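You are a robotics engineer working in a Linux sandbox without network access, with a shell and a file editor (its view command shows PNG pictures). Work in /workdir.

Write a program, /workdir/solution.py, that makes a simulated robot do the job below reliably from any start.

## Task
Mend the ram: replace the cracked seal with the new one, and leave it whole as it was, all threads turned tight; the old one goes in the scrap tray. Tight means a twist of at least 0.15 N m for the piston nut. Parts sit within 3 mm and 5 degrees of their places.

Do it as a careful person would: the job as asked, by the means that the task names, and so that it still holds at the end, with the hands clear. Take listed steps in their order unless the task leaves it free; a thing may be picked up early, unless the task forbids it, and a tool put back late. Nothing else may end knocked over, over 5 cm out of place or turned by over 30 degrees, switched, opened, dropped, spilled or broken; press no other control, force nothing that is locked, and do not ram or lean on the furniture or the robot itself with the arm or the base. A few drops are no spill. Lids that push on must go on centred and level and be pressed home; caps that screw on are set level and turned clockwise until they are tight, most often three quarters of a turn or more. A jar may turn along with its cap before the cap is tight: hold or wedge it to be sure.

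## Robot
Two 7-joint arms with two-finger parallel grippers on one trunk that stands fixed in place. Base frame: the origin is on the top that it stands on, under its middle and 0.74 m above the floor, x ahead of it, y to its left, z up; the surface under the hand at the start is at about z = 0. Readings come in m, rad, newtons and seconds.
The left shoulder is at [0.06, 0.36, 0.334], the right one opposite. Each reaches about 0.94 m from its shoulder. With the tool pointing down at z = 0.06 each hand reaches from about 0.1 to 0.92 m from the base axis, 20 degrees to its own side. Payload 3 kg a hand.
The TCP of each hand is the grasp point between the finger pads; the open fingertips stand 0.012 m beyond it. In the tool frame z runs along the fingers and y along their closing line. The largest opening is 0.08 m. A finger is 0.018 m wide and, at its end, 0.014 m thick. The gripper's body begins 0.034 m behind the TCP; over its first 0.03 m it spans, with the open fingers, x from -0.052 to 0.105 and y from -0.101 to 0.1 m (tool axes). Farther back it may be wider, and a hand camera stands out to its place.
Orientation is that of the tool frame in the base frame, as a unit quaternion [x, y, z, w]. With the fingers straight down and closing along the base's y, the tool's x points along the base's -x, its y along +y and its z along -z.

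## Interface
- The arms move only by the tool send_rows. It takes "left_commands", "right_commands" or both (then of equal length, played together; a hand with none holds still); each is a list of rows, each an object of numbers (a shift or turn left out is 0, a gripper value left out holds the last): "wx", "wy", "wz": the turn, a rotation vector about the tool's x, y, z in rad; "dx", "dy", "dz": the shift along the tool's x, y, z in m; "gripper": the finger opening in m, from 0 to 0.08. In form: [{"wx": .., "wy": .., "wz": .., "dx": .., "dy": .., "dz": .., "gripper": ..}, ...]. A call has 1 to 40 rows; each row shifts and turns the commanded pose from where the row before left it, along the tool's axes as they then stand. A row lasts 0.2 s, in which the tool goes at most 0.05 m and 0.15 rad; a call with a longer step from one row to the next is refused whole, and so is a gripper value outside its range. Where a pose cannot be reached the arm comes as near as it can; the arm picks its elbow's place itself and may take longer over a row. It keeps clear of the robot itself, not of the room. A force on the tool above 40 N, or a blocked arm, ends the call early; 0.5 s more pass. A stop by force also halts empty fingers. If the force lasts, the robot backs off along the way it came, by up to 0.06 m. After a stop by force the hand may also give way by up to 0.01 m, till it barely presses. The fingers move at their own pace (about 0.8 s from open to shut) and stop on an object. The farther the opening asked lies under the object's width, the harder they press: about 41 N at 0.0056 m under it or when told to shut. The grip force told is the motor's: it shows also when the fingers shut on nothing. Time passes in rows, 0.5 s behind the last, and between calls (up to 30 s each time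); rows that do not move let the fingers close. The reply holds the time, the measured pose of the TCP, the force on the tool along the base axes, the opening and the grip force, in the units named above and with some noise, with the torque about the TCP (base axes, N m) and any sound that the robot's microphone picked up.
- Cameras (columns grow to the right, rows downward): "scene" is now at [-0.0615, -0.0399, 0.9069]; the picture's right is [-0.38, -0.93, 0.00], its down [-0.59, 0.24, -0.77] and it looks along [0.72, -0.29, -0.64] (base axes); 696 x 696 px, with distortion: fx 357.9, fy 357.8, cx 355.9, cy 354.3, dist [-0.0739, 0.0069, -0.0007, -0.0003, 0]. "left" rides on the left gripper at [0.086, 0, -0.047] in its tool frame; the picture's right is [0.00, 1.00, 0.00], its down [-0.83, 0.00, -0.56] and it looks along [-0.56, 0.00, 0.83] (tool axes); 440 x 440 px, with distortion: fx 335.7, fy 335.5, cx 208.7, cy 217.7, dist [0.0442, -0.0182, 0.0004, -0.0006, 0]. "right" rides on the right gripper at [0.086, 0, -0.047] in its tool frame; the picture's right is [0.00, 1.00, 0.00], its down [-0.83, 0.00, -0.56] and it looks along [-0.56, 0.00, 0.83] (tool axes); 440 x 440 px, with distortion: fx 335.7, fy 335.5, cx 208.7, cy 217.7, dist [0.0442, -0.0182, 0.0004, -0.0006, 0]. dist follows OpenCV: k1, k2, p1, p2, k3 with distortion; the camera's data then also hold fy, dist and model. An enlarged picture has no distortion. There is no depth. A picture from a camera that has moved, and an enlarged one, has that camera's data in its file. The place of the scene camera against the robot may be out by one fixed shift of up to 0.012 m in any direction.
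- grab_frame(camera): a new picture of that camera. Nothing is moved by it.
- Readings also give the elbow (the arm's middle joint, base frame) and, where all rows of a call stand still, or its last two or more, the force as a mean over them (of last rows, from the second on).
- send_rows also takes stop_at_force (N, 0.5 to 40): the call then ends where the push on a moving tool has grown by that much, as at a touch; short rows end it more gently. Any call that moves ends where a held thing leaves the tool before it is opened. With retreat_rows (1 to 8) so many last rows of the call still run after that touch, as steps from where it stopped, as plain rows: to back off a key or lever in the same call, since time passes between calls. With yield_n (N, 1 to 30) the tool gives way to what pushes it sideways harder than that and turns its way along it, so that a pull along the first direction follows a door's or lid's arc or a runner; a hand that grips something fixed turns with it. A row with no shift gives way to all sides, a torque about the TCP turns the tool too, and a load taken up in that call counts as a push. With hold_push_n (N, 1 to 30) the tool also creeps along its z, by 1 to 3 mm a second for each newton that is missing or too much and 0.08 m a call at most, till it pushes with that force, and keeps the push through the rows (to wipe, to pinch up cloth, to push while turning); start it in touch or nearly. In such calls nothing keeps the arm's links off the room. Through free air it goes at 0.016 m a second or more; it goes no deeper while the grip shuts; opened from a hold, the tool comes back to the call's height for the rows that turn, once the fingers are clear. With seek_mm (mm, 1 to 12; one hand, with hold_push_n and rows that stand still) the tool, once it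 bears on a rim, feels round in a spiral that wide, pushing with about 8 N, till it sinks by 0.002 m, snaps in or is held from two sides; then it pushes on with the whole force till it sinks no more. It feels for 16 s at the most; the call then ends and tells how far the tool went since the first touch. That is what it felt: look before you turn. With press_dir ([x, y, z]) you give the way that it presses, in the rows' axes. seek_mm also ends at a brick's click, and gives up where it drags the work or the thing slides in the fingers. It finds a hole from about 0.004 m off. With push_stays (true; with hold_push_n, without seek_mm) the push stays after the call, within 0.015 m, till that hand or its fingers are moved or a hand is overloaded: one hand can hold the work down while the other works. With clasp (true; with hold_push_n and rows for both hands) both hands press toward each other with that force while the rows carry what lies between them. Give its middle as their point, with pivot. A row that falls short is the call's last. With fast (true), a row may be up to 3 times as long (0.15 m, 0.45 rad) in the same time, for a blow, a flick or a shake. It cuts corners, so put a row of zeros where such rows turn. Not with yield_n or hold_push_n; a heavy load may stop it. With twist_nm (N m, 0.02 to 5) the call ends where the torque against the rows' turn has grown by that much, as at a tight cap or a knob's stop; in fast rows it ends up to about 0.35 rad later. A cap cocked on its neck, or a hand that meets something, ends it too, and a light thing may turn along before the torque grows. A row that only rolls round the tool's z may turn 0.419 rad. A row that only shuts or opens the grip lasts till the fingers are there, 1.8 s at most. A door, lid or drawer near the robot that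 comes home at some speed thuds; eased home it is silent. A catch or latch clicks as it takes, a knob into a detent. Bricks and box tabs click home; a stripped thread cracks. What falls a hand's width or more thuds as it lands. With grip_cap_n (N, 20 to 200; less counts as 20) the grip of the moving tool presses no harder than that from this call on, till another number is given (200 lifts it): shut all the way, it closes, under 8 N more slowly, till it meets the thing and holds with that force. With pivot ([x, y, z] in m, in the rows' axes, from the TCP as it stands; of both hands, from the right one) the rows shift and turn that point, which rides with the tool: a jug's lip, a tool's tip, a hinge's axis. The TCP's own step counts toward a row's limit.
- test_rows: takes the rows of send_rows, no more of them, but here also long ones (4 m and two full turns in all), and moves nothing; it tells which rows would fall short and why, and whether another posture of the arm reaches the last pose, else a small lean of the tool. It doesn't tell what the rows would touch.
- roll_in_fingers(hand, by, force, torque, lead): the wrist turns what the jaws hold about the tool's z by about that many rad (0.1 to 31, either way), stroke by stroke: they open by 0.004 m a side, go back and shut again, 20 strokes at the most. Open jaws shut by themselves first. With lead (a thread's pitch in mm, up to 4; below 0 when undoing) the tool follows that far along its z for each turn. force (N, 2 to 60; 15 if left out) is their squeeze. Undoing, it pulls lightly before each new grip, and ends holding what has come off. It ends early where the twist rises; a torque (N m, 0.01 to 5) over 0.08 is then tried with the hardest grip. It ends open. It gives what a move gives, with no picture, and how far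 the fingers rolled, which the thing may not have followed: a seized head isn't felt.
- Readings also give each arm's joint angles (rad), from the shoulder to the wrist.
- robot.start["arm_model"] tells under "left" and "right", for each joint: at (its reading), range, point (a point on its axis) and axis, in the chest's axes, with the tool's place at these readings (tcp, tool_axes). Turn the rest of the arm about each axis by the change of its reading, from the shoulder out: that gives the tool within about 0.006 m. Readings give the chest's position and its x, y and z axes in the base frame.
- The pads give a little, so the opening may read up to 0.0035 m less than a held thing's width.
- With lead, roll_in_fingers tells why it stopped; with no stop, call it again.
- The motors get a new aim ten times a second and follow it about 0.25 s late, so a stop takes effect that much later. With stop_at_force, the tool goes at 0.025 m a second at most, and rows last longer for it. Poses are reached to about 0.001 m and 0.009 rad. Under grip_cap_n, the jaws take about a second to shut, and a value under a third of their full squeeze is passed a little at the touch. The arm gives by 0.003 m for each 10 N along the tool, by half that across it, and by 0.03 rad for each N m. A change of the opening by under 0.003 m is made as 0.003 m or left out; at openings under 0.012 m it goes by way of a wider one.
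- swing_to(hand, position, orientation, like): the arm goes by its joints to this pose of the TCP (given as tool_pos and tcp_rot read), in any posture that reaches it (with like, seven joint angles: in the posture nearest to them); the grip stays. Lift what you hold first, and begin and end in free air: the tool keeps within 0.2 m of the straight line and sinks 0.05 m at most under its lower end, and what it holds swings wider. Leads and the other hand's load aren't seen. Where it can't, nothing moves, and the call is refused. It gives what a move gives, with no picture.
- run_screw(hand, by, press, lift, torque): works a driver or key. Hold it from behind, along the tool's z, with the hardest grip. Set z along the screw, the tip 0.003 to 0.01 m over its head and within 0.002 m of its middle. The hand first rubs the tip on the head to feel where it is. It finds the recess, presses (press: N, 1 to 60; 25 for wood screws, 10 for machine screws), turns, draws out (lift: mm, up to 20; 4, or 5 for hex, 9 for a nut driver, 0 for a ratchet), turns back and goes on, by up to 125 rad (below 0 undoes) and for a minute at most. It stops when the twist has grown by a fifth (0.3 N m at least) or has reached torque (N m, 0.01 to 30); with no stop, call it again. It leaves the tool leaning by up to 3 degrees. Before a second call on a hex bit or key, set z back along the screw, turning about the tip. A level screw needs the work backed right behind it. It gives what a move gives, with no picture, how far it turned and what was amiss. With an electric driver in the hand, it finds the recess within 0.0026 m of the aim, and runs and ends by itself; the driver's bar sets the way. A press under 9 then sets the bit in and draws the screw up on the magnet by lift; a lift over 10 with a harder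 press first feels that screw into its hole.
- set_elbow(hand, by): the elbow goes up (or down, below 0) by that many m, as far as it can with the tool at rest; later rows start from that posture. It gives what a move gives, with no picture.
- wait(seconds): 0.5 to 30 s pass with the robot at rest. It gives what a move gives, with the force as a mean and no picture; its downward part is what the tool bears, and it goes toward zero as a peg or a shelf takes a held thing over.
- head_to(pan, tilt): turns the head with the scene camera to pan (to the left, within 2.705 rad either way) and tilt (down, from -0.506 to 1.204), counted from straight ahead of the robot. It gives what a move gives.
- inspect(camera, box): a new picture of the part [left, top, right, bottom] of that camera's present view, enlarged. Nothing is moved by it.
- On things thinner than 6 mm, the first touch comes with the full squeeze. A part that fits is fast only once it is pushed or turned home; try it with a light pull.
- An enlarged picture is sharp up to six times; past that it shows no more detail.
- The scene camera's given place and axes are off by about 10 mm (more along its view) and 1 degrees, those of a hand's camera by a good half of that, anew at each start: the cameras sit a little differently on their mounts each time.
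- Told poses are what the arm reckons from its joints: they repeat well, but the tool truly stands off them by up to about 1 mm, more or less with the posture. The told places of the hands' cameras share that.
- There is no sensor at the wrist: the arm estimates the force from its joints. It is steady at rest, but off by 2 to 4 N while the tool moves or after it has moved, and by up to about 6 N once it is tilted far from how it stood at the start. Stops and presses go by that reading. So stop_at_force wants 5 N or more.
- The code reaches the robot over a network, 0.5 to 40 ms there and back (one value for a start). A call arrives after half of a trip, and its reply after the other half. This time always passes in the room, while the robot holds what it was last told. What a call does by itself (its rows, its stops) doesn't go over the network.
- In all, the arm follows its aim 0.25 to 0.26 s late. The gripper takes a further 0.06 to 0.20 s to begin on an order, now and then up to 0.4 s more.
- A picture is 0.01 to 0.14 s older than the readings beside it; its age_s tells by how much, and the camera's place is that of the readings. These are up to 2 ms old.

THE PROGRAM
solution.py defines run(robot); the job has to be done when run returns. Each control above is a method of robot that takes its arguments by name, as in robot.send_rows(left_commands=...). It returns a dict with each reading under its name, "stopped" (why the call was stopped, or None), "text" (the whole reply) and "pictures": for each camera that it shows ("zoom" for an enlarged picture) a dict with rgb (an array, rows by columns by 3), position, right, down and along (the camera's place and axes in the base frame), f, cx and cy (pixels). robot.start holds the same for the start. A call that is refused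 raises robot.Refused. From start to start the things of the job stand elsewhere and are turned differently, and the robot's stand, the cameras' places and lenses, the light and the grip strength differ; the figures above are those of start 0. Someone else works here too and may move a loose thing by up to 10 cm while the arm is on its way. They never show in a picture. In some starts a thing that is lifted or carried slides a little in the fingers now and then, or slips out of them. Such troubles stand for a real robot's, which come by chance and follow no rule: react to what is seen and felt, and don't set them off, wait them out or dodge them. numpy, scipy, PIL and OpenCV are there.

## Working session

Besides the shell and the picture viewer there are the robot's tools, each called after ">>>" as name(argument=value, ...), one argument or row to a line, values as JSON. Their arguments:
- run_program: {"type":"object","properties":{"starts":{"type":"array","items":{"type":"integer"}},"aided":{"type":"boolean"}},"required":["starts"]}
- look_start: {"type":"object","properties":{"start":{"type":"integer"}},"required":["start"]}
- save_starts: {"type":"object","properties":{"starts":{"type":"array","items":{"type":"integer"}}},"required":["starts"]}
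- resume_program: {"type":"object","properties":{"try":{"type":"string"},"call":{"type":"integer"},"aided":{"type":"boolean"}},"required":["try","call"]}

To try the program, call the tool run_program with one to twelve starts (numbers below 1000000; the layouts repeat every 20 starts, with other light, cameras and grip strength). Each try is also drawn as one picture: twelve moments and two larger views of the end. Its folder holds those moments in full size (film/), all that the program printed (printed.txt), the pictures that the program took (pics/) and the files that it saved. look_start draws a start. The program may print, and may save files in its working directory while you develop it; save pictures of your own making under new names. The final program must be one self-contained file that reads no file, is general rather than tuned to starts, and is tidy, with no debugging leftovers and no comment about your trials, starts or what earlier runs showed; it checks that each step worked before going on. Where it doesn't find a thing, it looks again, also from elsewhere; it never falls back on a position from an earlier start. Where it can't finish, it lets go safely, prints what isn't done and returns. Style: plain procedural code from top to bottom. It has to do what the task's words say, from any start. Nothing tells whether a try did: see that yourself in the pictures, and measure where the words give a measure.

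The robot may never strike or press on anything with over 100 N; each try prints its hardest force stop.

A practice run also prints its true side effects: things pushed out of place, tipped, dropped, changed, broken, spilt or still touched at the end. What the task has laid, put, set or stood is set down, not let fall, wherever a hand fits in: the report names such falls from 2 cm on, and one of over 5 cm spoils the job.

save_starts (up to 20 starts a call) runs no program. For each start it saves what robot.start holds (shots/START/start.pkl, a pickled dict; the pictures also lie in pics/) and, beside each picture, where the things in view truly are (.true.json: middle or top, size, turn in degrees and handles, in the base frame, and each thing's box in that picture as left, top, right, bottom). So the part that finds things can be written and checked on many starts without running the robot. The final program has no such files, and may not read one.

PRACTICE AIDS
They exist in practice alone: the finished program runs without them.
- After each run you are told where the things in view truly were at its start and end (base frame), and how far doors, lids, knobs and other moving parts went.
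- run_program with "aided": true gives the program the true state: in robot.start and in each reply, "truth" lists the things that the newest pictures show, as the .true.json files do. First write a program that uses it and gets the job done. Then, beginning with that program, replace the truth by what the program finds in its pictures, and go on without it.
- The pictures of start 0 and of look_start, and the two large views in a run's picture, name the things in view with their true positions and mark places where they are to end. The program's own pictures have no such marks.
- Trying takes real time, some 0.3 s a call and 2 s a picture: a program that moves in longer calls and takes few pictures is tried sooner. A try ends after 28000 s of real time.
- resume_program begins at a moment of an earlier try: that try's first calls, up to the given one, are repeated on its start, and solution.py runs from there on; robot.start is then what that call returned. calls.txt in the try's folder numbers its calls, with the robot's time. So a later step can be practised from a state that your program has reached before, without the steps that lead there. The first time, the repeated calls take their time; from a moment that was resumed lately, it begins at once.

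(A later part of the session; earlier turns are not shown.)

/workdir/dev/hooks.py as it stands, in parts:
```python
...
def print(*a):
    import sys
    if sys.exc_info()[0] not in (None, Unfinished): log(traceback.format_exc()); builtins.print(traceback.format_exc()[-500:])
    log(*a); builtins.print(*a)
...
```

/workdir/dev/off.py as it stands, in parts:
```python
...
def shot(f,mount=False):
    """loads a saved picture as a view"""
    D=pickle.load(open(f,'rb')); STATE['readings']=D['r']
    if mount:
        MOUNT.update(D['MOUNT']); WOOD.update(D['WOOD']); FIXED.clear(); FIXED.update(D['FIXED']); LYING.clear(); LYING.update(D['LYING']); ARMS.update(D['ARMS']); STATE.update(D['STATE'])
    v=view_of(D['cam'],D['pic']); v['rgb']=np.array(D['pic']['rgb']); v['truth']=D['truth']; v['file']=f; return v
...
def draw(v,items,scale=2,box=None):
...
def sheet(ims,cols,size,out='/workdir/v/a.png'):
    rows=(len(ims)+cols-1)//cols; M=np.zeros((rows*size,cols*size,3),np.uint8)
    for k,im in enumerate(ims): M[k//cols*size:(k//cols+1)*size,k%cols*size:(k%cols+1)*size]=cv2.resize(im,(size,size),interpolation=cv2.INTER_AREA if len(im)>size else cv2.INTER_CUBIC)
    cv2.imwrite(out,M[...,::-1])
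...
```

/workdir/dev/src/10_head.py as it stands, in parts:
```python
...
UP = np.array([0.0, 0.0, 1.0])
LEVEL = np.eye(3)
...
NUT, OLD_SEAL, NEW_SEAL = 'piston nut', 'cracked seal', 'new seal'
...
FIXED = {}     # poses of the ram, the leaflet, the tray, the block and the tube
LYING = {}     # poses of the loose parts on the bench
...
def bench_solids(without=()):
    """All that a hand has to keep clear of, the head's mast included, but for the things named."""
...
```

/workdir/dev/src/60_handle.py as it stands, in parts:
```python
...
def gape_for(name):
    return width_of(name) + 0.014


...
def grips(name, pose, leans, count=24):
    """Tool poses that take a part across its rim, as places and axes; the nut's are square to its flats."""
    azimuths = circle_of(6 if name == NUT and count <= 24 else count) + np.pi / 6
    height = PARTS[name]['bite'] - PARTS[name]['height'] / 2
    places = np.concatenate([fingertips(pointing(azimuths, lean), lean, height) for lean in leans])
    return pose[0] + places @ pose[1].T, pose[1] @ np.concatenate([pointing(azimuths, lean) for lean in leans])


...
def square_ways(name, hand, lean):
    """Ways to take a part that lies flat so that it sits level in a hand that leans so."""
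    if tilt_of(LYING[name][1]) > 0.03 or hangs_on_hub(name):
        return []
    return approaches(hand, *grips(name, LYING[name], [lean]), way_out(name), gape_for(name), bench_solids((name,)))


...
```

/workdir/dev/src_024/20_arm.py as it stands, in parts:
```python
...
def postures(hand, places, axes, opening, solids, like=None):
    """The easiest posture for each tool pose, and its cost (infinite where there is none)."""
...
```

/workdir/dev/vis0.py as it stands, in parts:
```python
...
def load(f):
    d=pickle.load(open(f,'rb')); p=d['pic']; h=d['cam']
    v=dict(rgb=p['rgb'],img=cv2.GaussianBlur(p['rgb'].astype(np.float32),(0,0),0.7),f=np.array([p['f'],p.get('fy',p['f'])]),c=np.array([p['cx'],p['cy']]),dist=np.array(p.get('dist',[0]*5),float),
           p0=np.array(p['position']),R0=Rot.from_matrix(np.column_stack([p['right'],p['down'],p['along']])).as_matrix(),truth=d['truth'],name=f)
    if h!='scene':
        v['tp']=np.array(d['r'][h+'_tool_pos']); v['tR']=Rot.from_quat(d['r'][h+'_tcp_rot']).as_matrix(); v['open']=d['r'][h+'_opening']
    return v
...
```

```bash
cd /workdir && cat dev/t37.py; cat dev/off.py; cat dev/mk.sh; cat dev/hooks.py; cat dev/x_drop.py; cat dev/ev.sh dev/lg.sh dev/ed.py
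```

```text
exec(open('/workdir/dev/off.py').read())
from multiprocessing import Pool
def one(i):
    setup(i); STATE['on rod']=[OLD_SEAL]; LYING.clear(); t=time.time()
    P=pulling_pairs([w for h in OTHER for w in rod_ways(OLD_SEAL,h,[LEAN,np.radians(58)])])
    out=f"{i:2} seated {len(P)} "+(f"{P[0]['cost']:.1f} H {deg(P[0]['holding'])} P {deg(P[0]['pull'])}" if P else '')+f' {time.time()-t:.0f}s | '
    STATE['on rod']=[]
    for az in circle_of(8):
        az=np.array(az); LYING[OLD_SEAL]=(FIXED['ram'][0]+0.005*heading(az)+UP*0.106,facing(heading(az)*np.sin(0.52)+UP*np.cos(0.52)))
        P=pulling_pairs(loose_ways(OLD_SEAL))
        out+=f"{P[0]['cost']:.0f}/{abs(np.degrees(wrapped(bearing(P[0]['pull']['pose'][1][:,1])-np.pi/2-az))):.0f} " if P else '-- '
    return out+f'{time.time()-t:.0f}s'
with Pool(8) as Q:
    for r in Q.map(one,range(20)): print(r)
"""offline helpers: load the sources, build a world from the truth"""
import glob,json,pickle,time,sys
for f in sorted(glob.glob('/workdir/dev/src/*.py')): exec(compile(open(f).read(),f,'exec'))
STATE.update({'above':0.0,'kept free':[],'random':np.random.default_rng(0)})
np.set_printoptions(precision=3,suppress=True,linewidth=220)
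def world(i):
    st=pickle.load(open(f'/workdir/shots/{i}/start.pkl','rb'))
    for h in OTHER: load_arm(h,st)
    d={}
    for c in ('scene','left','right'):
        for t in json.load(open(f'/workdir/shots/{i}/pics/000_{c}.true.json'))['things']: d[t['name']]=t
    FIXED.clear(); LYING.clear(); STATE['on rod']=[NUT]+RINGS+[OLD_SEAL]
    P=lambda t:(np.array(t.get('centre',t.get('top')))*[1,1,0],turned(UP*np.radians(t['yaw'])))
    FIXED['ram']=P(d['piston nut']); FIXED['tray']=P(d['ram scrap']); c,R=P(d['leaflet']); FIXED['leaflet']=(c-R@[0,0.0965,0],R)
    if 'seal block' in d: FIXED['block']=P(d['seal block'])
    LYING[NEW_SEAL]=(np.array(d['new seal']['centre']),LEVEL)
    return d

def shot(f,mount=False):
    """loads a saved picture as a view"""
    D=pickle.load(open(f,'rb')); STATE['readings']=D['r']
    if mount:
        MOUNT.update(D['MOUNT']); WOOD.update(D['WOOD']); FIXED.clear(); FIXED.update(D['FIXED']); LYING.clear(); LYING.update(D['LYING']); ARMS.update(D['ARMS']); STATE.update(D['STATE'])
    v=view_of(D['cam'],D['pic']); v['rgb']=np.array(D['pic']['rgb']); v['truth']=D['truth']; v['file']=f; return v
def truth(i):
    d={}
    for f in sorted(glob.glob(f'/workdir/ds/{i}/s*.pkl')):
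        for t in pickle.load(open(f,'rb'))['truth']: d[t['name']]=t
    return d
def TP(t,z=0): return np.array(t.get('centre',t.get('top')))*[1,1,z],turned(UP*np.radians(t['yaw']))
def draw(v,items,scale=2,box=None):
    im=cv2.resize(v['rgb'],None,fx=scale,fy=scale,interpolation=cv2.INTER_CUBIC)
    for k,it in enumerate(items):
        pts=it[:,0] if it.ndim==3 else it
        for p in project(v,pts): cv2.circle(im,tuple(int(round(x*16)) for x in (p+0.5)*scale-0.5),16,[(0,255,0),(255,0,255),(0,255,255),(255,255,0),(255,0,0)][k%5],-1,cv2.LINE_AA,4)
    if box is not None:
        c=((project(v,box[0])+0.5)*scale).astype(int); h=int(box[1]*pixels_per_metre(v,box[0])*scale)
        im=cv2.copyMakeBorder(im,h,h,h,h,cv2.BORDER_CONSTANT); c=np.clip(c,0,len(im)-2*h); im=im[c[1]:c[1]+2*h,c[0]:c[0]+2*h]
    return im
def sheet(ims,cols,size,out='/workdir/v/a.png'):
    rows=(len(ims)+cols-1)//cols; M=np.zeros((rows*size,cols*size,3),np.uint8)
    for k,im in enumerate(ims): M[k//cols*size:(k//cols+1)*size,k%cols*size:(k%cols+1)*size]=cv2.resize(im,(size,size),interpolation=cv2.INTER_AREA if len(im)>size else cv2.INTER_CUBIC)
    cv2.imwrite(out,M[...,::-1])
def fresh():
    for c in ('scene','left','right'): MOUNT[c]=np.zeros(6)

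def setup(i):
    world(i); LYING.clear(); M,F,W,P=pickle.load(open(f'/workdir/dev/cal{i}.pkl','rb')); MOUNT.update(M); FIXED.update(F); WOOD.update(W)
    v=shot(sorted(glob.glob(f'/workdir/ds/{i}/s*.pkl'))[0])
    for h in OTHER: ARMS[h]['ram']=P[h]
    spots=bench_spots(v,0.03); STATE['bare']=spots[colour_shares(v,'wood',grid_round(np.zeros(3),0.06,0.01),spots)>0.9]
    LYING[NEW_SEAL]=pickle.load(open(f'/workdir/dev/seal{i}.pkl','rb')); STATE['hand']={}
    return v
def deg(w): return '%s %.1f az%.0f l%.0f'%(w['hand'][0],w['cost'],np.degrees(bearing(w['pose'][1][:,0])),np.degrees(np.arccos(-w['pose'][1][2,2])))
#!/bin/bash
# mk.sh [final|dev] extra...
cd /workdir/dev; m=$1; shift
if [ $m = final ]; then cat src/*.py > ../solution.py; else cat src/*.py hooks.py "$@" > ../solution.py; fi
python -m py_compile ../solution.py && wc -l ../solution.py; rm -rf ../__pycache__


# ======== development hooks
import pickle, builtins, time, traceback
np.set_printoptions(precision=4, suppress=True, linewidth=200)
DEV = dict(n=0, truth={}, t0=time.time())
def log(*a):
    with open('log.txt', 'a') as f: builtins.print(f"[{STATE.get('readings',{}).get('time',0):6.1f}]", *a, file=f)
def note(*a): log(*a)
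_call = call
class TimeUp(Exception): pass
def call(control, **arguments):
    if time.time() - DEV['t0'] > DEV.get('limit', 3600): raise TimeUp()
    try: r = _call(control, **arguments)
    except STATE['robot'].Refused as e:
        log('REFUSED', control, str(e)[:200]); raise
    DEV['calls'] = DEV.get('calls', 0) + 1
    for t in r.get('truth', []):
        if t['name'] in ('guide ring', 'backing ring') and 0.065 < t['centre'][2] < 0.083 and 'ram' in FIXED and np.linalg.norm(np.array(t['centre'][:2]) - FIXED['ram'][0][:2]) < 0.02: continue
        DEV['truth'][t['name']] = t
    DEV['last truth'] = r.get('truth', [])
    extra = ' | '.join(l for l in r['text'].split('\n') if l.startswith(('stopped', 'heard', 'fingers', 'strokes')) or 'short' in l)
    if control == 'roll_in_fingers':
        h = arguments['hand']; extra += f" p{pose_of(h)[0]} q7 {joints_of(h)[6]:.2f} op{opening_of(h)} " + true_of(NUT)
    if extra: log(f"   #{DEV['calls']} {control}: {extra[:330]}")
    return r
_view_of = view_of
def view_of(camera, shot):
    import sys
    DEV['n'] += 1; v = _view_of(camera, shot); f = sys._getframe(2); tag = f.f_code.co_name
    if tag in ('look_round', 'close_up'): tag = f.f_back.f_code.co_name
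    tag = tag.strip('<>')
    v['n'] = DEV['n']
    pickle.dump(dict(pic=shot, cam=camera, r={k: x for k, x in STATE['readings'].items() if k != 'pictures'}, truth=DEV.get('last truth', []),
                     FIXED=FIXED, LYING=LYING, MOUNT=MOUNT, WOOD=WOOD, ARMS=ARMS, STATE={k: x for k, x in STATE.items() if k not in ('robot', 'readings', 'first view', 'random')}),
                open(f"s{DEV['n']:03d}_{tag}.pkl", 'wb'))
    return v
def brief(x):
    if isinstance(x, (bool, np.bool_, str, int, type(None))): return str(x)
    if isinstance(x, (float, np.floating)): return f'{x:.4f}'
    if isinstance(x, np.ndarray): return str(x) if x.shape == (3,) else (f'tilt{np.degrees(tilt_of(x)):.0f}' if x.shape == (3, 3) else '')
    if isinstance(x, dict): return (f"<{x['hand']} c{x['cost']:.1f} az{np.degrees(bearing(x['pose'][1][:,0])):.0f} l{np.degrees(np.arccos(np.clip(-x['pose'][1][2,2],-1,1))):.0f} {x['pose'][0]}>" if 'away' in x else f"#{x['n']}" if 'n' in x else '')
    if isinstance(x, (list, tuple)): return '(' + ' '.join(brief(y) for y in x[:2]) + (f' ..{len(x)})' if len(x) > 2 else ')')
    return ''
def true_of(name):
    t = DEV['truth'].get(name)
    return f"TRUE {t['centre']} y{t['yaw']} t{t.get('tilt')}" if t and 'centre' in t else ''
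DEV['depth'] = 0
def traced(name, enter=False):
    f = globals()[name]
    def g(*a, **k):
        if enter: log(' ' * DEV['depth'] + name, *[brief(x) for x in a], f"@{DEV.get('calls', 0)}")
        t = time.time(); DEV['depth'] += 1
        try: r = f(*a, **k)
        finally: DEV['depth'] -= 1
        part = [x for x in a if isinstance(x, str) and x in PARTS]; hand = [x for x in a if isinstance(x, str) and x in OTHER]
        if hand and not part and ARMS[hand[0]]['holds']: part = [ARMS[hand[0]]['holds'][0]]
        rd = STATE['readings']
        log(' ' * DEV['depth'] + name, *([] if enter else [brief(x) for x in a[:3]]), '->', brief(r), true_of(part[0]) if part else '',
            f"p{pose_of(hand[0])[0]} op{opening_of(hand[0])} F{rd[hand[0] + '_contact_force']}" if hand else '', f'{time.time()-t:.0f}s' if time.time() - t > 3 else '')
        return r
    globals()[name] = g
for _n in ('swing', 'find_flat', 'find_lying', 'find_held', 'find_nut', 'close_on', 'bear_down', 'press_on', 'tighten', 'grip_nut', 'first_reached', 'set_down', 'spot', 'calibrate', 'tray_grip', 'thread_on', 'line_up', 'screw_tight', 'look_closely', 'find_askew'): traced(_n)
for _n in ('survey', 'strip', 'mount', 'scrap_old_seal', 'search', 'recover', 'shift', 'pick', 'park', 'put_on', 'pull_off', 'over_tray', 'drag'): traced(_n, True)
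_travel = travel
def travel(hand, goal, joints):
    r = _travel(hand, goal, joints)
    if not r: log(' ' * DEV['depth'] + 'TRAVEL FAILED', hand, goal[0], joints, 'at', pose_of(hand)[0], joints_of(hand))
    return r
_run = run
def print(*a):
    import sys
    if sys.exc_info()[0] not in (None, Unfinished): log(traceback.format_exc()); builtins.print(traceback.format_exc()[-500:])
    log(*a); builtins.print(*a)
def run(robot):
    _run(robot)
    log('END', f'{time.time()-DEV["t0"]:.0f}s real', DEV.get('calls'), 'calls', DEV['n'], 'pictures', f'{time.process_time():.0f}s cpu', __import__('resource').getrusage(0).ru_maxrss // 1024, 'MB')
import os, re
DEV['rng'] = np.random.default_rng(); DEV['limit'] = 9000
DEV['dropped'] = {}
_run_along = run_along
def run_along(hand, poses):
    load = ARMS[hand]['holds']
    if DEV.get('drop') and load and len(poses) > 5:
        key = load[0], OLD_SEAL in LYING and in_tray()
        if DEV['dropped'].get(key, 0) < 1 and DEV['rng'].random() < DEV['drop']:
            DEV['dropped'][key] = 1
            rows = rows_through(poses); k = int(DEV['rng'].integers(1, len(rows) - 1))
            rows = rows[:k + 3]; rows[k]['gripper'] = min(0.08, opening_of(hand) + 0.012)
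            send(hand, rows); send(hand, [{'gripper': 0.0}]); log('DROP', load[0], 'at', poses[k][0], true_of(load[0]))
            return False
    return _run_along(hand, poses)
DEV['drop'] = 0.15
DEV['hub'] = set()
def hub_drop(hand, tag):
    load = ARMS[hand]['holds']
    if not load or (load[0], tag) in DEV['hub'] or off_rod(held_pose(hand)[0]) > 0.015: return False
    DEV['hub'].add((load[0], tag))
    if DEV['rng'].random() > (0.6 if goes_on_hub(load[0]) else 0.1): return False
    off = heading(np.array(DEV['rng'].uniform(0, 6.28))) * DEV['rng'].uniform(0.001, 0.011 if goes_on_hub(load[0]) else 0.004)
    move(hand, shifted(pose_of(hand), off)); send(hand, [{'gripper': min(0.08, opening_of(hand) + 0.012)}, {}, {}]); send(hand, [{'gripper': 0.0}])
    log('DROP over rod', load[0], off, true_of(load[0])); still_holds(hand)
    return True
_park, _line_up = park, line_up
def park(hand, then=None): return False if hub_drop(hand, 'off') else _park(hand, then)
def line_up(hand, name): return False if hub_drop(hand, 'on') else _line_up(hand, name)
#!/bin/bash
# ev.sh run : the events of a run
grep -E 'DROP|left the tool|recover .*->|search .*->|search ->|recover ->|look_closely|find_askew|drag [a-z]|Not done|shift [a-z]|press_on .*-> (-0.00[2-9]|0.00[2-9]|-?0.0[1-9])|put_on -> False|TRAVEL|REFUSED|pick -> None' /workdir/runs/$1/log.txt | sed -e 's/  */ /g; s/send_rows.*left the tool.*/NATURAL/; s/ p\[.*//; s/ [0-9]*s$//; s/\(\.[0-9][0-9][0-9]\)[0-9]/\1/g; s/\[ /[/g; s/TRAVEL FAILED.*/TF/' | grep -v 'search ->\|TF$' | cut -c1-${2:-150}
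#!/bin/bash
# lg.sh run from-regex [lines] [width]
awk -v p="$2" 'f||$0~p{f=1;print}' /workdir/runs/$1/log.txt | grep -v 'swing .*0.1153\|swing .*0.1154' | sed -e 's/; the commanded pose now.*//; s/the force on the tool changed by as much as was asked/force/; s/  */ /g' | head -${3:-60} | cut -c1-${4:-200}
def sub(f,a,b,n=1):
    f='/workdir/dev/src/'+f if '/' not in f else f
    import glob
    f=glob.glob(f+'*')[0]
    s=open(f).read(); assert s.count(a)>=1,(f,a)
    assert n==0 or s.count(a)==1,('ambiguous',f,a)
    open(f,'w').write(s.replace(a,b))
```

```bash
cd /workdir && for s in 3 5 16; do echo == $s; dev/ev.sh 025_start$s | tail -25 | cut -c1-220; done
```

```text
== 3
[2152.6] look_closely thick washer [0.068 -0.252 0.007] -> (0.207 ([0.067 -0.255 0.002] tilt0)) TRUE [0.072, -0.264, 0.016] y142.0 t104
[2172.0] look_closely thick washer [0.318 -0.590 0.007 ] -> (0.000 None) TRUE [0.072, -0.264, 0.016] y142.0 t104
[2179.8] look_closely thick washer [0.399 -0.847 0.007] -> (0.580 ([0.434 -0.864 0.002] tilt0)) TRUE [0.072, -0.264, 0.016] y142.0 t104
[2206.9] look_closely thick washer [0.289 -0.192 0.007 ] -> (0.476 ([0.278 -0.174 0.040] tilt5)) TRUE [0.072, -0.264, 0.016] y142.0 t104
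[2220.6] look_closely thick washer [0.344 -0.225 0.007 ] -> (0.539 ([0.300 -0.223 0.038] tilt5)) TRUE [0.072, -0.264, 0.016] y142.0 t104
[2233.6] look_closely thick washer [0.399 -0.037 0. ] -> (0.658 ([0.448 -0.033 0.015 ] tilt52)) TRUE [0.072, -0.264, 0.016] y142.0 t104
[2253.2] look_closely thick washer [0.453 -0.096 0.015] -> (0.634 ([0.453 -0.103 0.025] tilt62)) TRUE [0.072, -0.264, 0.016] y142.0 t104
[2270.8] look_closely thick washer [0.148 -0.183 0.002] -> (0.669 ([0.15 -0.177 0.010] tilt46)) TRUE [0.072, -0.264, 0.016] y142.0 t104
[2290.2] look_closely thick washer [0.454 -0.183 0.014] -> (0.664 ([0.460 -0.214 0.011] tilt61)) TRUE [0.072, -0.264, 0.016] y142.0 t104
[2318.9] look_closely thick washer [0.434 0.073 0.016 ] -> (0.628 ([0.438 0.023 0.015] tilt64)) TRUE [0.072, -0.264, 0.016] y142.0 t104
[2334.1] look_closely thick washer [0.039 0.041 0.014] -> (0.646 ([0.051 -0.008 0.002] tilt0)) TRUE [0.072, -0.264, 0.016] y142.0 t104
[2357.3] look_closely thick washer [0.548 0.138 0.016 ] -> (0.610 ([0.511 0.134 0.014] tilt59)) TRUE [0.072, -0.264, 0.016] y142.0 t104
[2398.6] look_closely thick washer [0.151 -0.180 0.014] -> (0.651 ([0.150 -0.178 0.002] tilt0)) TRUE [0.072, -0.264, 0.016] y142.0 t104
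[2476.9] look_closely thick washer [0.788 0.359 0.013] -> (0.537 ([0.826 0.367 0.002] tilt0)) TRUE [0.072, -0.264, 0.016] y142.0 t104
[2611.1] look_closely thick washer [0.020 0.049 0.014] -> (0.594 ([0.026 0.046 0.025] tilt68)) TRUE [0.072, -0.264, 0.016] y142.0 t104
[2633.9] look_closely thick washer [0.548 -0.292 0.014] -> (0.606 ([0.561 -0.276 0.013] tilt55)) TRUE [0.072, -0.264, 0.016] y142.0 t104
[2681.8] look_closely thick washer [0.659 0.442 0.013] -> (0.526 ([0.663 0.470 0.002] tilt0)) TRUE [0.072, -0.264, 0.016] y142.0 t104
[2721.0] look_closely thick washer [0.792 -0.634 0.013] -> (0.532 ([0.815 -0.653 0.002] tilt0)) TRUE [0.072, -0.264, 0.016] y142.0 t104
[2754.4] look_closely thick washer [-0.059 -0.434 0.013] -> (0.601 ([-0.072 -0.399 0.002] tilt0)) TRUE [0.072, -0.264, 0.016] y142.0 t104
[2774.4] look_closely thick washer [0.498 -0.863 0.014] -> (0.607 ([0.503 -0.873 0.017] tilt61)) TRUE [0.072, -0.264, 0.016] y142.0 t104
[2804.3] look_closely thick washer [0.790 -0.620 0.014 ] -> (0.556 ([0.814 -0.628 0.002] tilt0)) TRUE [0.072, -0.264, 0.016] y142.0 t104
[2830.5] look_closely thick washer [0.214 -0.849 0.016 ] -> (0.544 ([0.25 -0.876 0.002] tilt0)) TRUE [0.072, -0.264, 0.016] y142.0 t104
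[2852.4] look_closely thick washer [0.308 -0.887 0.010] -> (0.525 ([0.300 -0.882 0.002] tilt0)) TRUE [0.072, -0.264, 0.016] y142.0 t104
[2879.5] look_closely thick washer [0.648 -0.869 0.016 ] -> (0.644 ([0.691 -0.858 0.013 ] tilt61)) TRUE [0.072, -0.264, 0.016] y142.0 t104
[2879.5] Not done: the thick washer is not to be found. Not on the rod: thick washer, piston nut. The cracked seal is in the scrap tray.
== 5
[111.8] look_closely new seal [0.355 -0.065 0.005 ] -> (0.913 ([0.355 -0.065 0.005] tilt0)) TRUE [0.354, -0.066, 0.005] y-140.0 t0
[308.6] #91 NATURAL
[336.1] look_closely piston nut [0.127 -0.273 0.007 ] -> (0.861 ([0.130 -0.270 0.011] tilt103)) TRUE [0.13, -0.271, 0.011] y-43.0 t103
[336.1] recover -> None TRUE [0.13, -0.271, 0.011] y-43.0 t103
[382.7] DROP over rod cushion sleeve [0.003 -0.000 0. ] TRUE [0.332, -0.193, 0.025] y-75.0 t90
[397.1] press_on left cushion sleeve 15 -> -0.004 TRUE [0.332, -0.193, 0.025] y-75.0 t90
[418.6] look_closely cushion sleeve [0.349 -0.176 0.007 ] -> (0.765 ([0.332 -0.193 0.024] tilt90)) TRUE [0.332, -0.193, 0.025] y-75.0 t90
[442.2] look_closely cushion sleeve [0.476 -0.528 0.007] -> (0.000 None) TRUE [0.332, -0.193, 0.025] y-75.0 t90
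[453.3] look_closely cushion sleeve [0.652 -0.610 0.007 ] -> (0.000 None) TRUE [0.332, -0.193, 0.025] y-75.0 t90
[474.7] look_closely cushion sleeve [0.352 -0.222 0.007 ] -> (0.761 ([0.332 -0.193 0.025] tilt90)) TRUE [0.332, -0.193, 0.025] y-75.0 t90
[474.7] recover -> None TRUE [0.332, -0.193, 0.025] y-75.0 t90
[474.7] shift cushion sleeve @213
[474.7] drag cushion sleeve @213
[474.7] Not done: the cushion sleeve lies where no hand gets at it. Not on the rod: new seal, thick washer, cushion sleeve, piston nut. The cracked se
== 16
[114.8] look_closely new seal [0.173 0.010 0.010] -> (0.963 ([0.170 0.009 0.012] tilt17)) TRUE [0.171, 0.009, 0.013] y-69.0 t18
[114.8] shift new seal (left 0.837) @75
[363.9] DROP piston nut at [0.504 -0.172 0.196] TRUE [0.526, -0.173, 0.007] y-33.0 t0
[395.5] look_closely piston nut [0.520 -0.171 0.007 ] -> (0.852 ([0.526 -0.171 0.007 ] tilt0)) TRUE [0.526, -0.173, 0.007] y-33.0 t0
[395.5] recover -> None TRUE [0.526, -0.173, 0.007] y-33.0 t0
[450.0] #177 NATURAL
[466.7] recover -> None TRUE [0.276, -0.148, 0.136] y-46.0 t0
[622.2] DROP over rod backing ring [0.003 0.006 0. ] TRUE [0.276, -0.148, 0.095] y-52.0 t0
[631.0] find_askew backing ring -> None TRUE [0.276, -0.148, 0.095] y-52.0 t0
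[651.3] recover -> None TRUE [0.276, -0.148, 0.095] y-52.0 t0
[739.8] DROP over rod cracked seal [0.002 -0.009 0. ] TRUE [0.278, -0.153, 0.105] y-46.0 t37
[753.3] find_askew cracked seal -> ([0.278 -0.151 0.100] tilt22) TRUE [0.278, -0.153, 0.105] y-46.0 t37
[753.3] recover -> None TRUE [0.278, -0.153, 0.105] y-46.0 t37
[753.3] shift cracked seal @392
[786.7] shift cracked seal (left 0.000) @416
[811.6] shift cracked seal (left 0.000) @435
[837.1] shift cracked seal (left 0.000) @457
[860.1] shift cracked seal (left 0.000) @476
[886.0] shift cracked seal (left 0.000) @498
[911.5] shift cracked seal (left 0.000) @520
[937.0] shift cracked seal (left 0.000) @542
[960.8] shift cracked seal (left 0.000) @562
[982.6] shift cracked seal (left 0.000) @580
[1008.1] shift cracked seal (left 0.000) @602
[1033.4] Not done: the cracked seal could not be picked up. Not on the rod: new seal, thick washer, cushion sleeve, buffer ring, piston plate, guide r
```

```bash
cd /workdir && dev/lg.sh 025_start16 'shift cracked seal @392' 45 230; echo; dev/lg.sh 025_start3 'DROP.*thick' 14 230
```

```text
[ 753.3] shift cracked seal @392
[ 753.3] pick cracked seal (<left c1.1 az107 l58 [ 0.2814 -0.1563 0.1123]> <left c1.1 az118 l58 [ 0.2816 -0.1563 0.1123]> ..205) @392
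[ 763.3] first_reached (<left c1.1 az107 l58 [ 0.2814 -0.1563 0.1123]> <left c1.1 az118 l58 [ 0.2816 -0.1563 0.1123]> ..205) -> <left c1.1 az107 l58 [ 0.2814 -0.1563 0.1123]> 5s
[ 768.8] close_on left cracked seal ([ 0.2791 -0.1507 0.1003] tilt22) -> True TRUE [0.279, -0.153, 0.106] y-46.0 t37 p[ 0.2816 -0.1565 0.1123] op0.05 F[-5.2, -2.6, 1.6] 4s
[ 770.9] pick -> left TRUE [0.28, -0.152, 0.205] y-46.0 t37 12s
[ 770.9] park left None @401
[ 779.1] swing left ([ 0.1209 -0.1789 0.0685] tilt144) -> True TRUE [0.119, -0.181, 0.061] y72.0 t14 p[ 0.121 -0.1794 0.0686] op0.05 F[0.9, 0.6, 2.1] 8s
[ 779.1] first_reached (<left c4.1 az-128 l36 [ 0.1209 -0.1789 0.0185]> <left c4.4 az-128 l36 [ 0.1209 -0.2089 0.0185]> ..9) -> <left c4.1 az-128 l36 [ 0.1209 -0.1789 0.0185]> 8s
[ 784.5] bear_down left 0.0136 5 -> 0.0002 TRUE [0.12, -0.18, 0.012] y72.0 t14 p[ 0.1209 -0.1789 0.0196] op0.05 F[0.6, -1.3, 2.8] 
[ 786.7] find_flat (#59) cracked seal [ 0.12 -0.18 0.005] -> (0.8385 ([ 0.1205 -0.1791 0.005 ] tilt0)) TRUE [0.119, -0.18, 0.005] y72.0 t0 
[ 786.7] set_down <left c4.1 az-128 l36 [ 0.1209 -0.1789 0.0185]> -> True 6s
[ 786.7] park -> True p[ 0.1209 -0.1784 0.0687] op0.0601 F[-0.7, 1.0, 3.0] 15s
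[ 786.7] shift -> None TRUE [0.119, -0.18, 0.005] y72.0 t0 33s
[ 786.7] strip -> None TRUE [0.119, -0.18, 0.005] y72.0 t0 117s
[ 786.7] scrap_old_seal @416
[ 786.7] tray_grip -> (left 0.0000) 
[ 786.7] shift cracked seal (left 0.0000) @416
[ 786.7] pick cracked seal (<left c0.8 az-158 l24 [ 0.1212 -0.1788 0.0181]> <left c0.9 az53 l12 [ 0.1207 -0.1788 0.0171]> ..319) @416
[ 795.3] first_reached (<left c0.8 az-158 l24 [ 0.1212 -0.1788 0.0181]> <left c0.9 az53 l12 [ 0.1207 -0.1788 0.0171]> ..319) -> <left c0.8 az-158 l24 [ 0.1212 -0.1788 0.0181]> 4s
[ 795.3] find_flat (#60) cracked seal [ 0.1205 -0.1791 0.005 ] -> (0.8777 ([ 0.1205 -0.1791 0.005 ] tilt0)) TRUE [0.119, -0.18, 0.005] y72.0 t0 
[ 800.5] close_on left cracked seal ([ 0.1205 -0.1791 0.005 ] tilt0) -> True TRUE [0.119, -0.18, 0.005] y72.0 t0 p[ 0.1215 -0.1788 0.0181] op0.0497 F[-1.8, 0.0, 1.4] 
[ 802.0] pick -> left TRUE [0.119, -0.179, 0.055] y72.0 t1 9s
[ 802.0] park left (left 0.0000) @426
[ 804.0] first_reached (<left c3.7 az-157 l24 [ 0.1209 -0.1796 0.0181]> <left c4.3 az-157 l24 [ 0.1209 -0.1496 0.0181]> ..10) -> <left c3.7 az-157 l24 [ 0.1209 -0.1796 0.0181]> 
[ 809.4] bear_down left 0.0132 5 -> -0.0001 TRUE [0.119, -0.181, 0.005] y72.0 t0 p[ 0.121 -0.18 0.018] op0.0496 F[-0.4, 0.0, 3.8] 
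[ 811.6] find_flat (#61) cracked seal [ 0.1201 -0.1804 0.005 ] -> (0.9000 ([ 0.1201 -0.1801 0.005 ] tilt0)) TRUE [0.119, -0.181, 0.005] y72.0 t0 
[ 811.6] set_down <left c3.7 az-157 l24 [ 0.1209 -0.1796 0.0181]> -> True 6s
[ 811.6] park -> True p[ 0.1209 -0.1794 0.0685] op0.0596 F[-0.6, 0.8, 1.8] 9s
[ 811.6] shift -> None TRUE [0.119, -0.181, 0.005] y72.0 t0 23s
[ 811.6] shift cracked seal (left 0.0000) @435
[ 811.6] pick cracked seal (<left c0.7 az-158 l24 [ 0.1208 -0.1798 0.0181]> <left c0.8 az53 l12 [ 0.1203 -0.1798 0.0171]> ..311) @435
[ 818.2] first_reached (<left c0.7 az-158 l24 [ 0.1208 -0.1798 0.0181]> <left c0.8 az53 l12 [ 0.1203 -0.1798 0.0171]> ..311) -> <left c0.7 az-158 l24 [ 0.1208 -0.1798 0.0181]> 3s
[ 818.2] find_flat (#62) cracked seal [ 0.1201 -0.1801 0.005 ] -> (0.8511 ([ 0.1202 -0.1799 0.005 ] tilt0)) TRUE [0.119, -0.181, 0.005] y72.0 t0 
[ 826.1] close_on left cracked seal ([ 0.1202 -0.1799 0.005 ] tilt0) -> True TRUE [0.118, -0.18, 0.005] y72.0 t0 p[ 0.1216 -0.179 0.0182] op0.0496 F[0.9, 0.0, 2.5] 4s
[ 827.6] pick -> left TRUE [0.118, -0.181, 0.055] y72.0 t0 10s
[ 827.6] park left (left 0.0000) @448
[ 829.5] first_reached (<left c3.7 az-158 l24 [ 0.1215 -0.1794 0.0182]> <left c4.4 az-158 l24 [ 0.1215 -0.1494 0.0182]> ..10) -> <left c3.7 az-158 l24 [ 0.1215 -0.1794 0.0182]> 
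[ 834.9] bear_down left 0.0140 5 -> -0.0003 TRUE [0.119, -0.181, 0.005] y72.0 t0 p[ 0.1219 -0.1805 0.0179] op0.0496 F[0.0, -1.8, 4.0] 
[ 837.1] find_flat (#63) cracked seal [ 0.1204 -0.1811 0.005 ] -> (0.8421 ([ 0.1196 -0.181 0.005 ] tilt0)) TRUE [0.119, -0.181, 0.005] y72.0 t0 
[ 837.1] set_down <left c3.7 az-158 l24 [ 0.1215 -0.1794 0.0182]> -> True 6s
[ 837.1] park -> True p[ 0.1215 -0.1788 0.0684] op0.0596 F[-0.4, 0.0, 2.4] 8s
[ 837.1] shift -> None TRUE [0.119, -0.181, 0.005] y72.0 t0 27s
[ 837.1] shift cracked seal (left 0.0000) @457
[ 837.1] pick cracked seal (<left c0.8 az-158 l24 [ 0.1203 -0.1807 0.0182]> <left c0.8 az53 l12 [ 0.1198 -0.1808 0.0171]> ..308) @457
[ 843.6] first_reached (<left c0.8 az-158 l24 [ 0.1203 -0.1807 0.0182]> <left c0.8 az53 l12 [ 0.1198 -0.1808 0.0171]> ..308) -> <left c0.8 az-158 l24 [ 0.1203 -0.1807 0.0182]> 3s
```

```bash
cd /workdir && sed -e 's/Pool(8)/Pool(2)/; s/range(20)/[1,4,7,18,0,16]/; s/circle_of(8)/circle_of(4)+0.4/; s/Q.map/Q.imap/; s/print(r)/print(r,flush=True)/' dev/t37.py > dev/t38.py && OMP_NUM_THREADS=1 timeout 500 python dev/t38.py
```

```text
 1 seated 81 -0.0 H r 1.5 az135 l70 P l 0.5 az-45 l58 1s | 3/0 2/0 4/49 2/0 25s
 4 seated 78 -0.4 H r 1.2 az135 l70 P l 0.4 az-45 l58 1s | 7/81 2/0 5/65 8/147 20s
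 7 seated 7 4.2 H r 2.4 az135 l70 P l 1.8 az-60 l48 1s | -- 3/0 9/34 6/13 24s
18 seated 106 0.7 H l 1.6 az-135 l70 P r 1.1 az45 l58 2s | 3/0 4/0 1/0 2/0 30s
 0 seated 161 -0.7 H l 1.0 az0 l76 P r 0.2 az180 l48 2s | 0/0 1/0 2/0 3/19 32s
16 seated 101 -0.3 H r 1.4 az165 l70 P l 0.3 az-15 l58 1s | 3/0 3/6 4/41 6/147 24s
```

```bash
cd /workdir && cat > dev/t39.py <<'E'
exec(open('/workdir/dev/off.py').read())
f=glob.glob('/workdir/runs/025_start16/s061*')[0]
v=shot(f,True); print(FIXED['ram'][0],LYING.keys())
LYING[OLD_SEAL]=(np.array([0.1201,-0.1801,0.005]),LEVEL)
S=bench_solids((OLD_SEAL,))
P,A=grips(OLD_SEAL,LYING[OLD_SEAL],[0.0])
j,c=postures('left',P,A,gape_for(OLD_SEAL),S); print(c)
j2,c2=postures('left',P+UP*0.05,A,gape_for(OLD_SEAL),S,j); print(c2)
print(len(square_ways(OLD_SEAL,'left',0.0)))
for x in (0.11,0.12,0.13):
  P,A=grips(OLD_SEAL,(np.array([x,-0.18,0.005]),LEVEL),[0.0],12)
  print(postures('left',P,A,gape_for(OLD_SEAL),S)[1])
E
python dev/t39.py; grep -n 'DROP\|left the tool' runs/025_start3/log.txt | cut -c1-200
```

```text
[ 0.277 -0.148  0.   ] dict_keys(['new seal', 'piston nut', 'thick washer', 'cushion sleeve', 'buffer ring', 'piston plate', 'guide ring', 'backing ring'])
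[1.713 1.607 1.608 1.608 1.798 2.084   inf   inf   inf   inf   inf   inf   inf   inf   inf   inf   inf   inf   inf   inf   inf   inf   inf   inf]
[inf inf inf inf inf inf inf inf inf inf inf inf inf inf inf inf inf inf inf inf inf inf inf inf]
0
[inf inf inf inf inf inf inf inf inf inf inf inf]
[1.718 1.614 1.804   inf   inf   inf   inf   inf   inf   inf   inf   inf]
[1.336 0.924 1.432   inf   inf   inf   inf   inf   inf   inf   inf   inf]
85:[ 441.9]    #193 send_rows: heard: thud | stopped in row 20 (left hand): the held thing left the tool; the commanded pose is now the measured one
122:[ 558.6] DROP over rod backing ring [-0.008  -0.0058  0.    ] TRUE [0.287, -0.203, 0.105] y-85.0 t25
193:[ 805.1] DROP over rod new seal [ 0.009  -0.0005  0.    ] TRUE [0.294, -0.2, 0.107] y56.0 t27
234:[ 919.0] DROP over rod backing ring [-0.0064 -0.0031  0.    ] TRUE [0.284, -0.203, 0.105] y-83.0 t27
244:[ 958.9]    #542 send_rows: stopped in row 8 (left hand): the held thing left the tool; the commanded pose is now the measured one
279:[1060.2] DROP over rod piston plate [-0.0017 -0.0015  0.    ] TRUE [0.29, -0.2, 0.112] y-98.0 t0
313:[1150.2] DROP over rod cushion sleeve [0.0011 0.0015 0.    ] TRUE [0.29, -0.2, 0.136] y-124.0 t0
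328:[1184.0]    #724 send_rows: heard: thud | stopped in row 13 (left hand): the held thing left the tool; the commanded pose is now the measured one
```

```bash
cd /workdir && ls runs/025_start5/ | tail -22; cat > dev/t39.py <<'E'
exec(open('/workdir/dev/off.py').read())
fs=sorted(glob.glob('/workdir/runs/025_start5/s*.pkl'))
ims=[]
for f in fs[-2:]:
    v=shot(f,True); ims.append(draw(v,[]))
fs3=sorted(glob.glob('/workdir/runs/025_start3/s*.pkl'))
k=[i for i,f in enumerate(fs3) if pickle.load(open(f,'rb'))['r']['time']>1184][:30]
for i in k:
    D=pickle.load(open(fs3[i],'rb')); print(fs3[i][-25:],D['r']['time'],[t['name'] for t in D['truth'] if 'washer' in t['name']])
ks=[i for i in k if any('washer' in t['name'] for t in pickle.load(open(fs3[i],'rb'))['truth'])]
for i in ks[:4]: ims.append(draw(shot(fs3[i],True),[]))
sheet(ims,3,520)
E
python dev/t39.py; dev/lg.sh 025_start3 '1184.0' 22 200
```

```text
s027_sightings.pkl
s028_views_of.pkl
s029_views_of.pkl
s030_aim_at_rod.pkl
s031_aim_at_rod.pkl
s032_overview.pkl
s033_views_of.pkl
s034_views_of.pkl
s035_aim_at_rod.pkl
s036_set_down.pkl
s037_aim_at_rod.pkl
s038_aim_at_rod.pkl
s039_overview.pkl
s040_views_of.pkl
s041_views_of.pkl
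s042_views_of.pkl
s043_views_of.pkl
s044_views_of.pkl
s045_views_of.pkl
s046_views_of.pkl
s047_views_of.pkl
solution.py
tart3/s094_aim_at_rod.pkl 1189.0 ['thick washer']
_start3/s095_overview.pkl 1205.0 ['thick washer']
_start3/s096_views_of.pkl 1215.7 ['thick washer']
_start3/s097_views_of.pkl 1218.5 ['thick washer']
_start3/s098_views_of.pkl 1236.6 ['thick washer']
_start3/s099_views_of.pkl 1243.4 ['thick washer']
_start3/s100_views_of.pkl 1255.0 ['thick washer']
_start3/s101_views_of.pkl 1258.5 ['thick washer']
_start3/s102_views_of.pkl 1281.3 ['thick washer']
_start3/s103_views_of.pkl 1288.6 ['thick washer']
_start3/s104_views_of.pkl 1295.1 ['thick washer']
_start3/s105_views_of.pkl 1300.3 ['thick washer']
_start3/s106_views_of.pkl 1305.8 ['thick washer']
_start3/s107_views_of.pkl 1311.8 ['thick washer']
_start3/s108_views_of.pkl 1319.0 ['thick washer']
_start3/s109_views_of.pkl 1325.0 ['thick washer']
_start3/s110_views_of.pkl 1345.6 ['thick washer']
_start3/s111_views_of.pkl 1350.2 ['thick washer']
_start3/s112_views_of.pkl 1353.5 ['thick washer']
_start3/s113_views_of.pkl 1366.4 ['thick washer']
_start3/s114_views_of.pkl 1374.7 ['thick washer']
_start3/s115_views_of.pkl 1378.5 ['thick washer']
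_start3/s116_views_of.pkl 1385.4 ['thick washer']
_start3/s117_views_of.pkl 1400.8 ['thick washer']
_start3/s118_views_of.pkl 1447.9 ['thick washer']
_start3/s119_views_of.pkl 1452.6 ['thick washer']
_start3/s120_views_of.pkl 1455.8 ['thick washer']
_start3/s121_views_of.pkl 1468.7 ['thick washer']
_start3/s122_views_of.pkl 1477.8 ['thick washer']
_start3/s123_views_of.pkl 1496.6 ['thick washer']
[1184.0] #724 send_rows: heard: thud | stopped in row 13 (left hand): the held thing left the tool; the commanded pose is now the measured one
[1184.0] TRAVEL FAILED left [ 0.2927 -0.2 0.1963] [ 0.9957 0.7201 -0.0005 1.3985 0.5307 1.6965 0.6127] at [ 0.2781 -0.185 0.1965] [0.96 0.696 0.08 1.438 0.431 1.712 0.569]
[1184.0] first_reached (<left c0.3 az165 l48 [ 0.2927 -0.2 0.1608]> <left c0.4 az180 l48 [ 0.2928 -0.1992 0.1608]> ..18) -> None 3s
[1184.0] put_on -> False TRUE [0.071, -0.262, 0.016] y130.0 t103 3s
[1184.0] recover thick washer [ 0.2781 -0.185 0.1965] @724
[1189.0] first_reached (<left c0.0 az165 l48 [ 0.2925 -0.2 0.161 ]> <left c0.0 az180 l48 [ 0.2926 -0.1992 0.161 ]> ..18) -> <left c0.0 az165 l48 [ 0.2925 -0.2 0.161 ]> 
[1196.1] bear_down left 0.0315 15 -> -0.0047 p[ 0.293 -0.2003 0.1606] op0.0218 F[-4.2, -1.0, -0.6] 5s
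[1197.4] press_on left thick washer 15 -> -0.0047 TRUE [0.072, -0.264, 0.016] y142.0 t103 p[ 0.2931 -0.2003 0.2007] op0.0218 F[-4.7, 0.1, -1.2] 7s
[1197.4] search thick washer [ 0.2781 -0.185 0.1965] @736
[1203.9] swing left ([0.1151 0.8477 0.4068] tilt174) -> True p[0.1148 0.8461 0.4063] op0.0218 F[1.4, -1.1, -0.7] 5s
[1214.7] swing left ([ 0.0955 -0.2033 0.0883] tilt132) -> True p[ 0.0953 -0.2034 0.0885] op0.0218 F[-1.2, -1.3, 0.2] 8s
[1218.5] find_flat (#96 #97) thick washer [ 0.0681 -0.2501 0.0025] -> (0.1805 ([ 0.0672 -0.2559 0.0025] tilt0)) TRUE [0.072, -0.264, 0.016] y142.0 t103 
[1218.5] find_lying (#96 #97) thick washer [ 0.0668 -0.253 0.007 ] -> (0.1805 ([ 0.0672 -0.2559 0.0025] tilt0)) TRUE [0.072, -0.264, 0.016] y142.0 t103 
[1218.5] look_closely thick washer [ 0.0668 -0.253 0.007 ] -> (0.1805 ([ 0.0672 -0.2559 0.0025] tilt0)) TRUE [0.072, -0.264, 0.016] y142.0 t103 14s
[1227.4] swing left ([0.1151 0.8477 0.4068] tilt174) -> True p[0.1152 0.8464 0.4068] op0.0218 F[0.4, -0.7, -0.6] 7s
[1243.4] find_lying (#98 #99) thick washer [0.2616 0.0705 0.007 ] -> (0.0000 None) TRUE [0.072, -0.264, 0.016] y142.0 t103 
[1243.4] look_closely thick washer [0.2616 0.0705 0.007 ] -> (0.0000 None) TRUE [0.072, -0.264, 0.016] y142.0 t103 21s
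[1258.5] find_flat (#100 #101) thick washer [0.2336 0.4658 0.0025] -> (0.5539 ([0.2361 0.4643 0.0025] tilt0)) TRUE [0.072, -0.264, 0.016] y142.0 t103 
[1258.5] find_lying (#100 #101) thick washer [0.223 0.418 0.007] -> (0.5539 ([0.2361 0.4643 0.0025] tilt0)) TRUE [0.072, -0.264, 0.016] y142.0 t103 5s
[1258.5] look_closely thick washer [0.223 0.418 0.007] -> (0.5539 ([0.2361 0.4643 0.0025] tilt0)) TRUE [0.072, -0.264, 0.016] y142.0 t103 17s
[1270.1] swing right ([ 0.1151 -0.8477 0.4068] tilt174) -> True p[ 0.1137 -0.8461 0.4062] op0.0799 F[-5.1, -0.5, 2.8] 9s
[1288.6] find_flat (#102 #103) thick washer [ 0.3 -0.2209 0.0025] -> (0.0000 None) TRUE [0.072, -0.264, 0.016] y142.0 t103 
```

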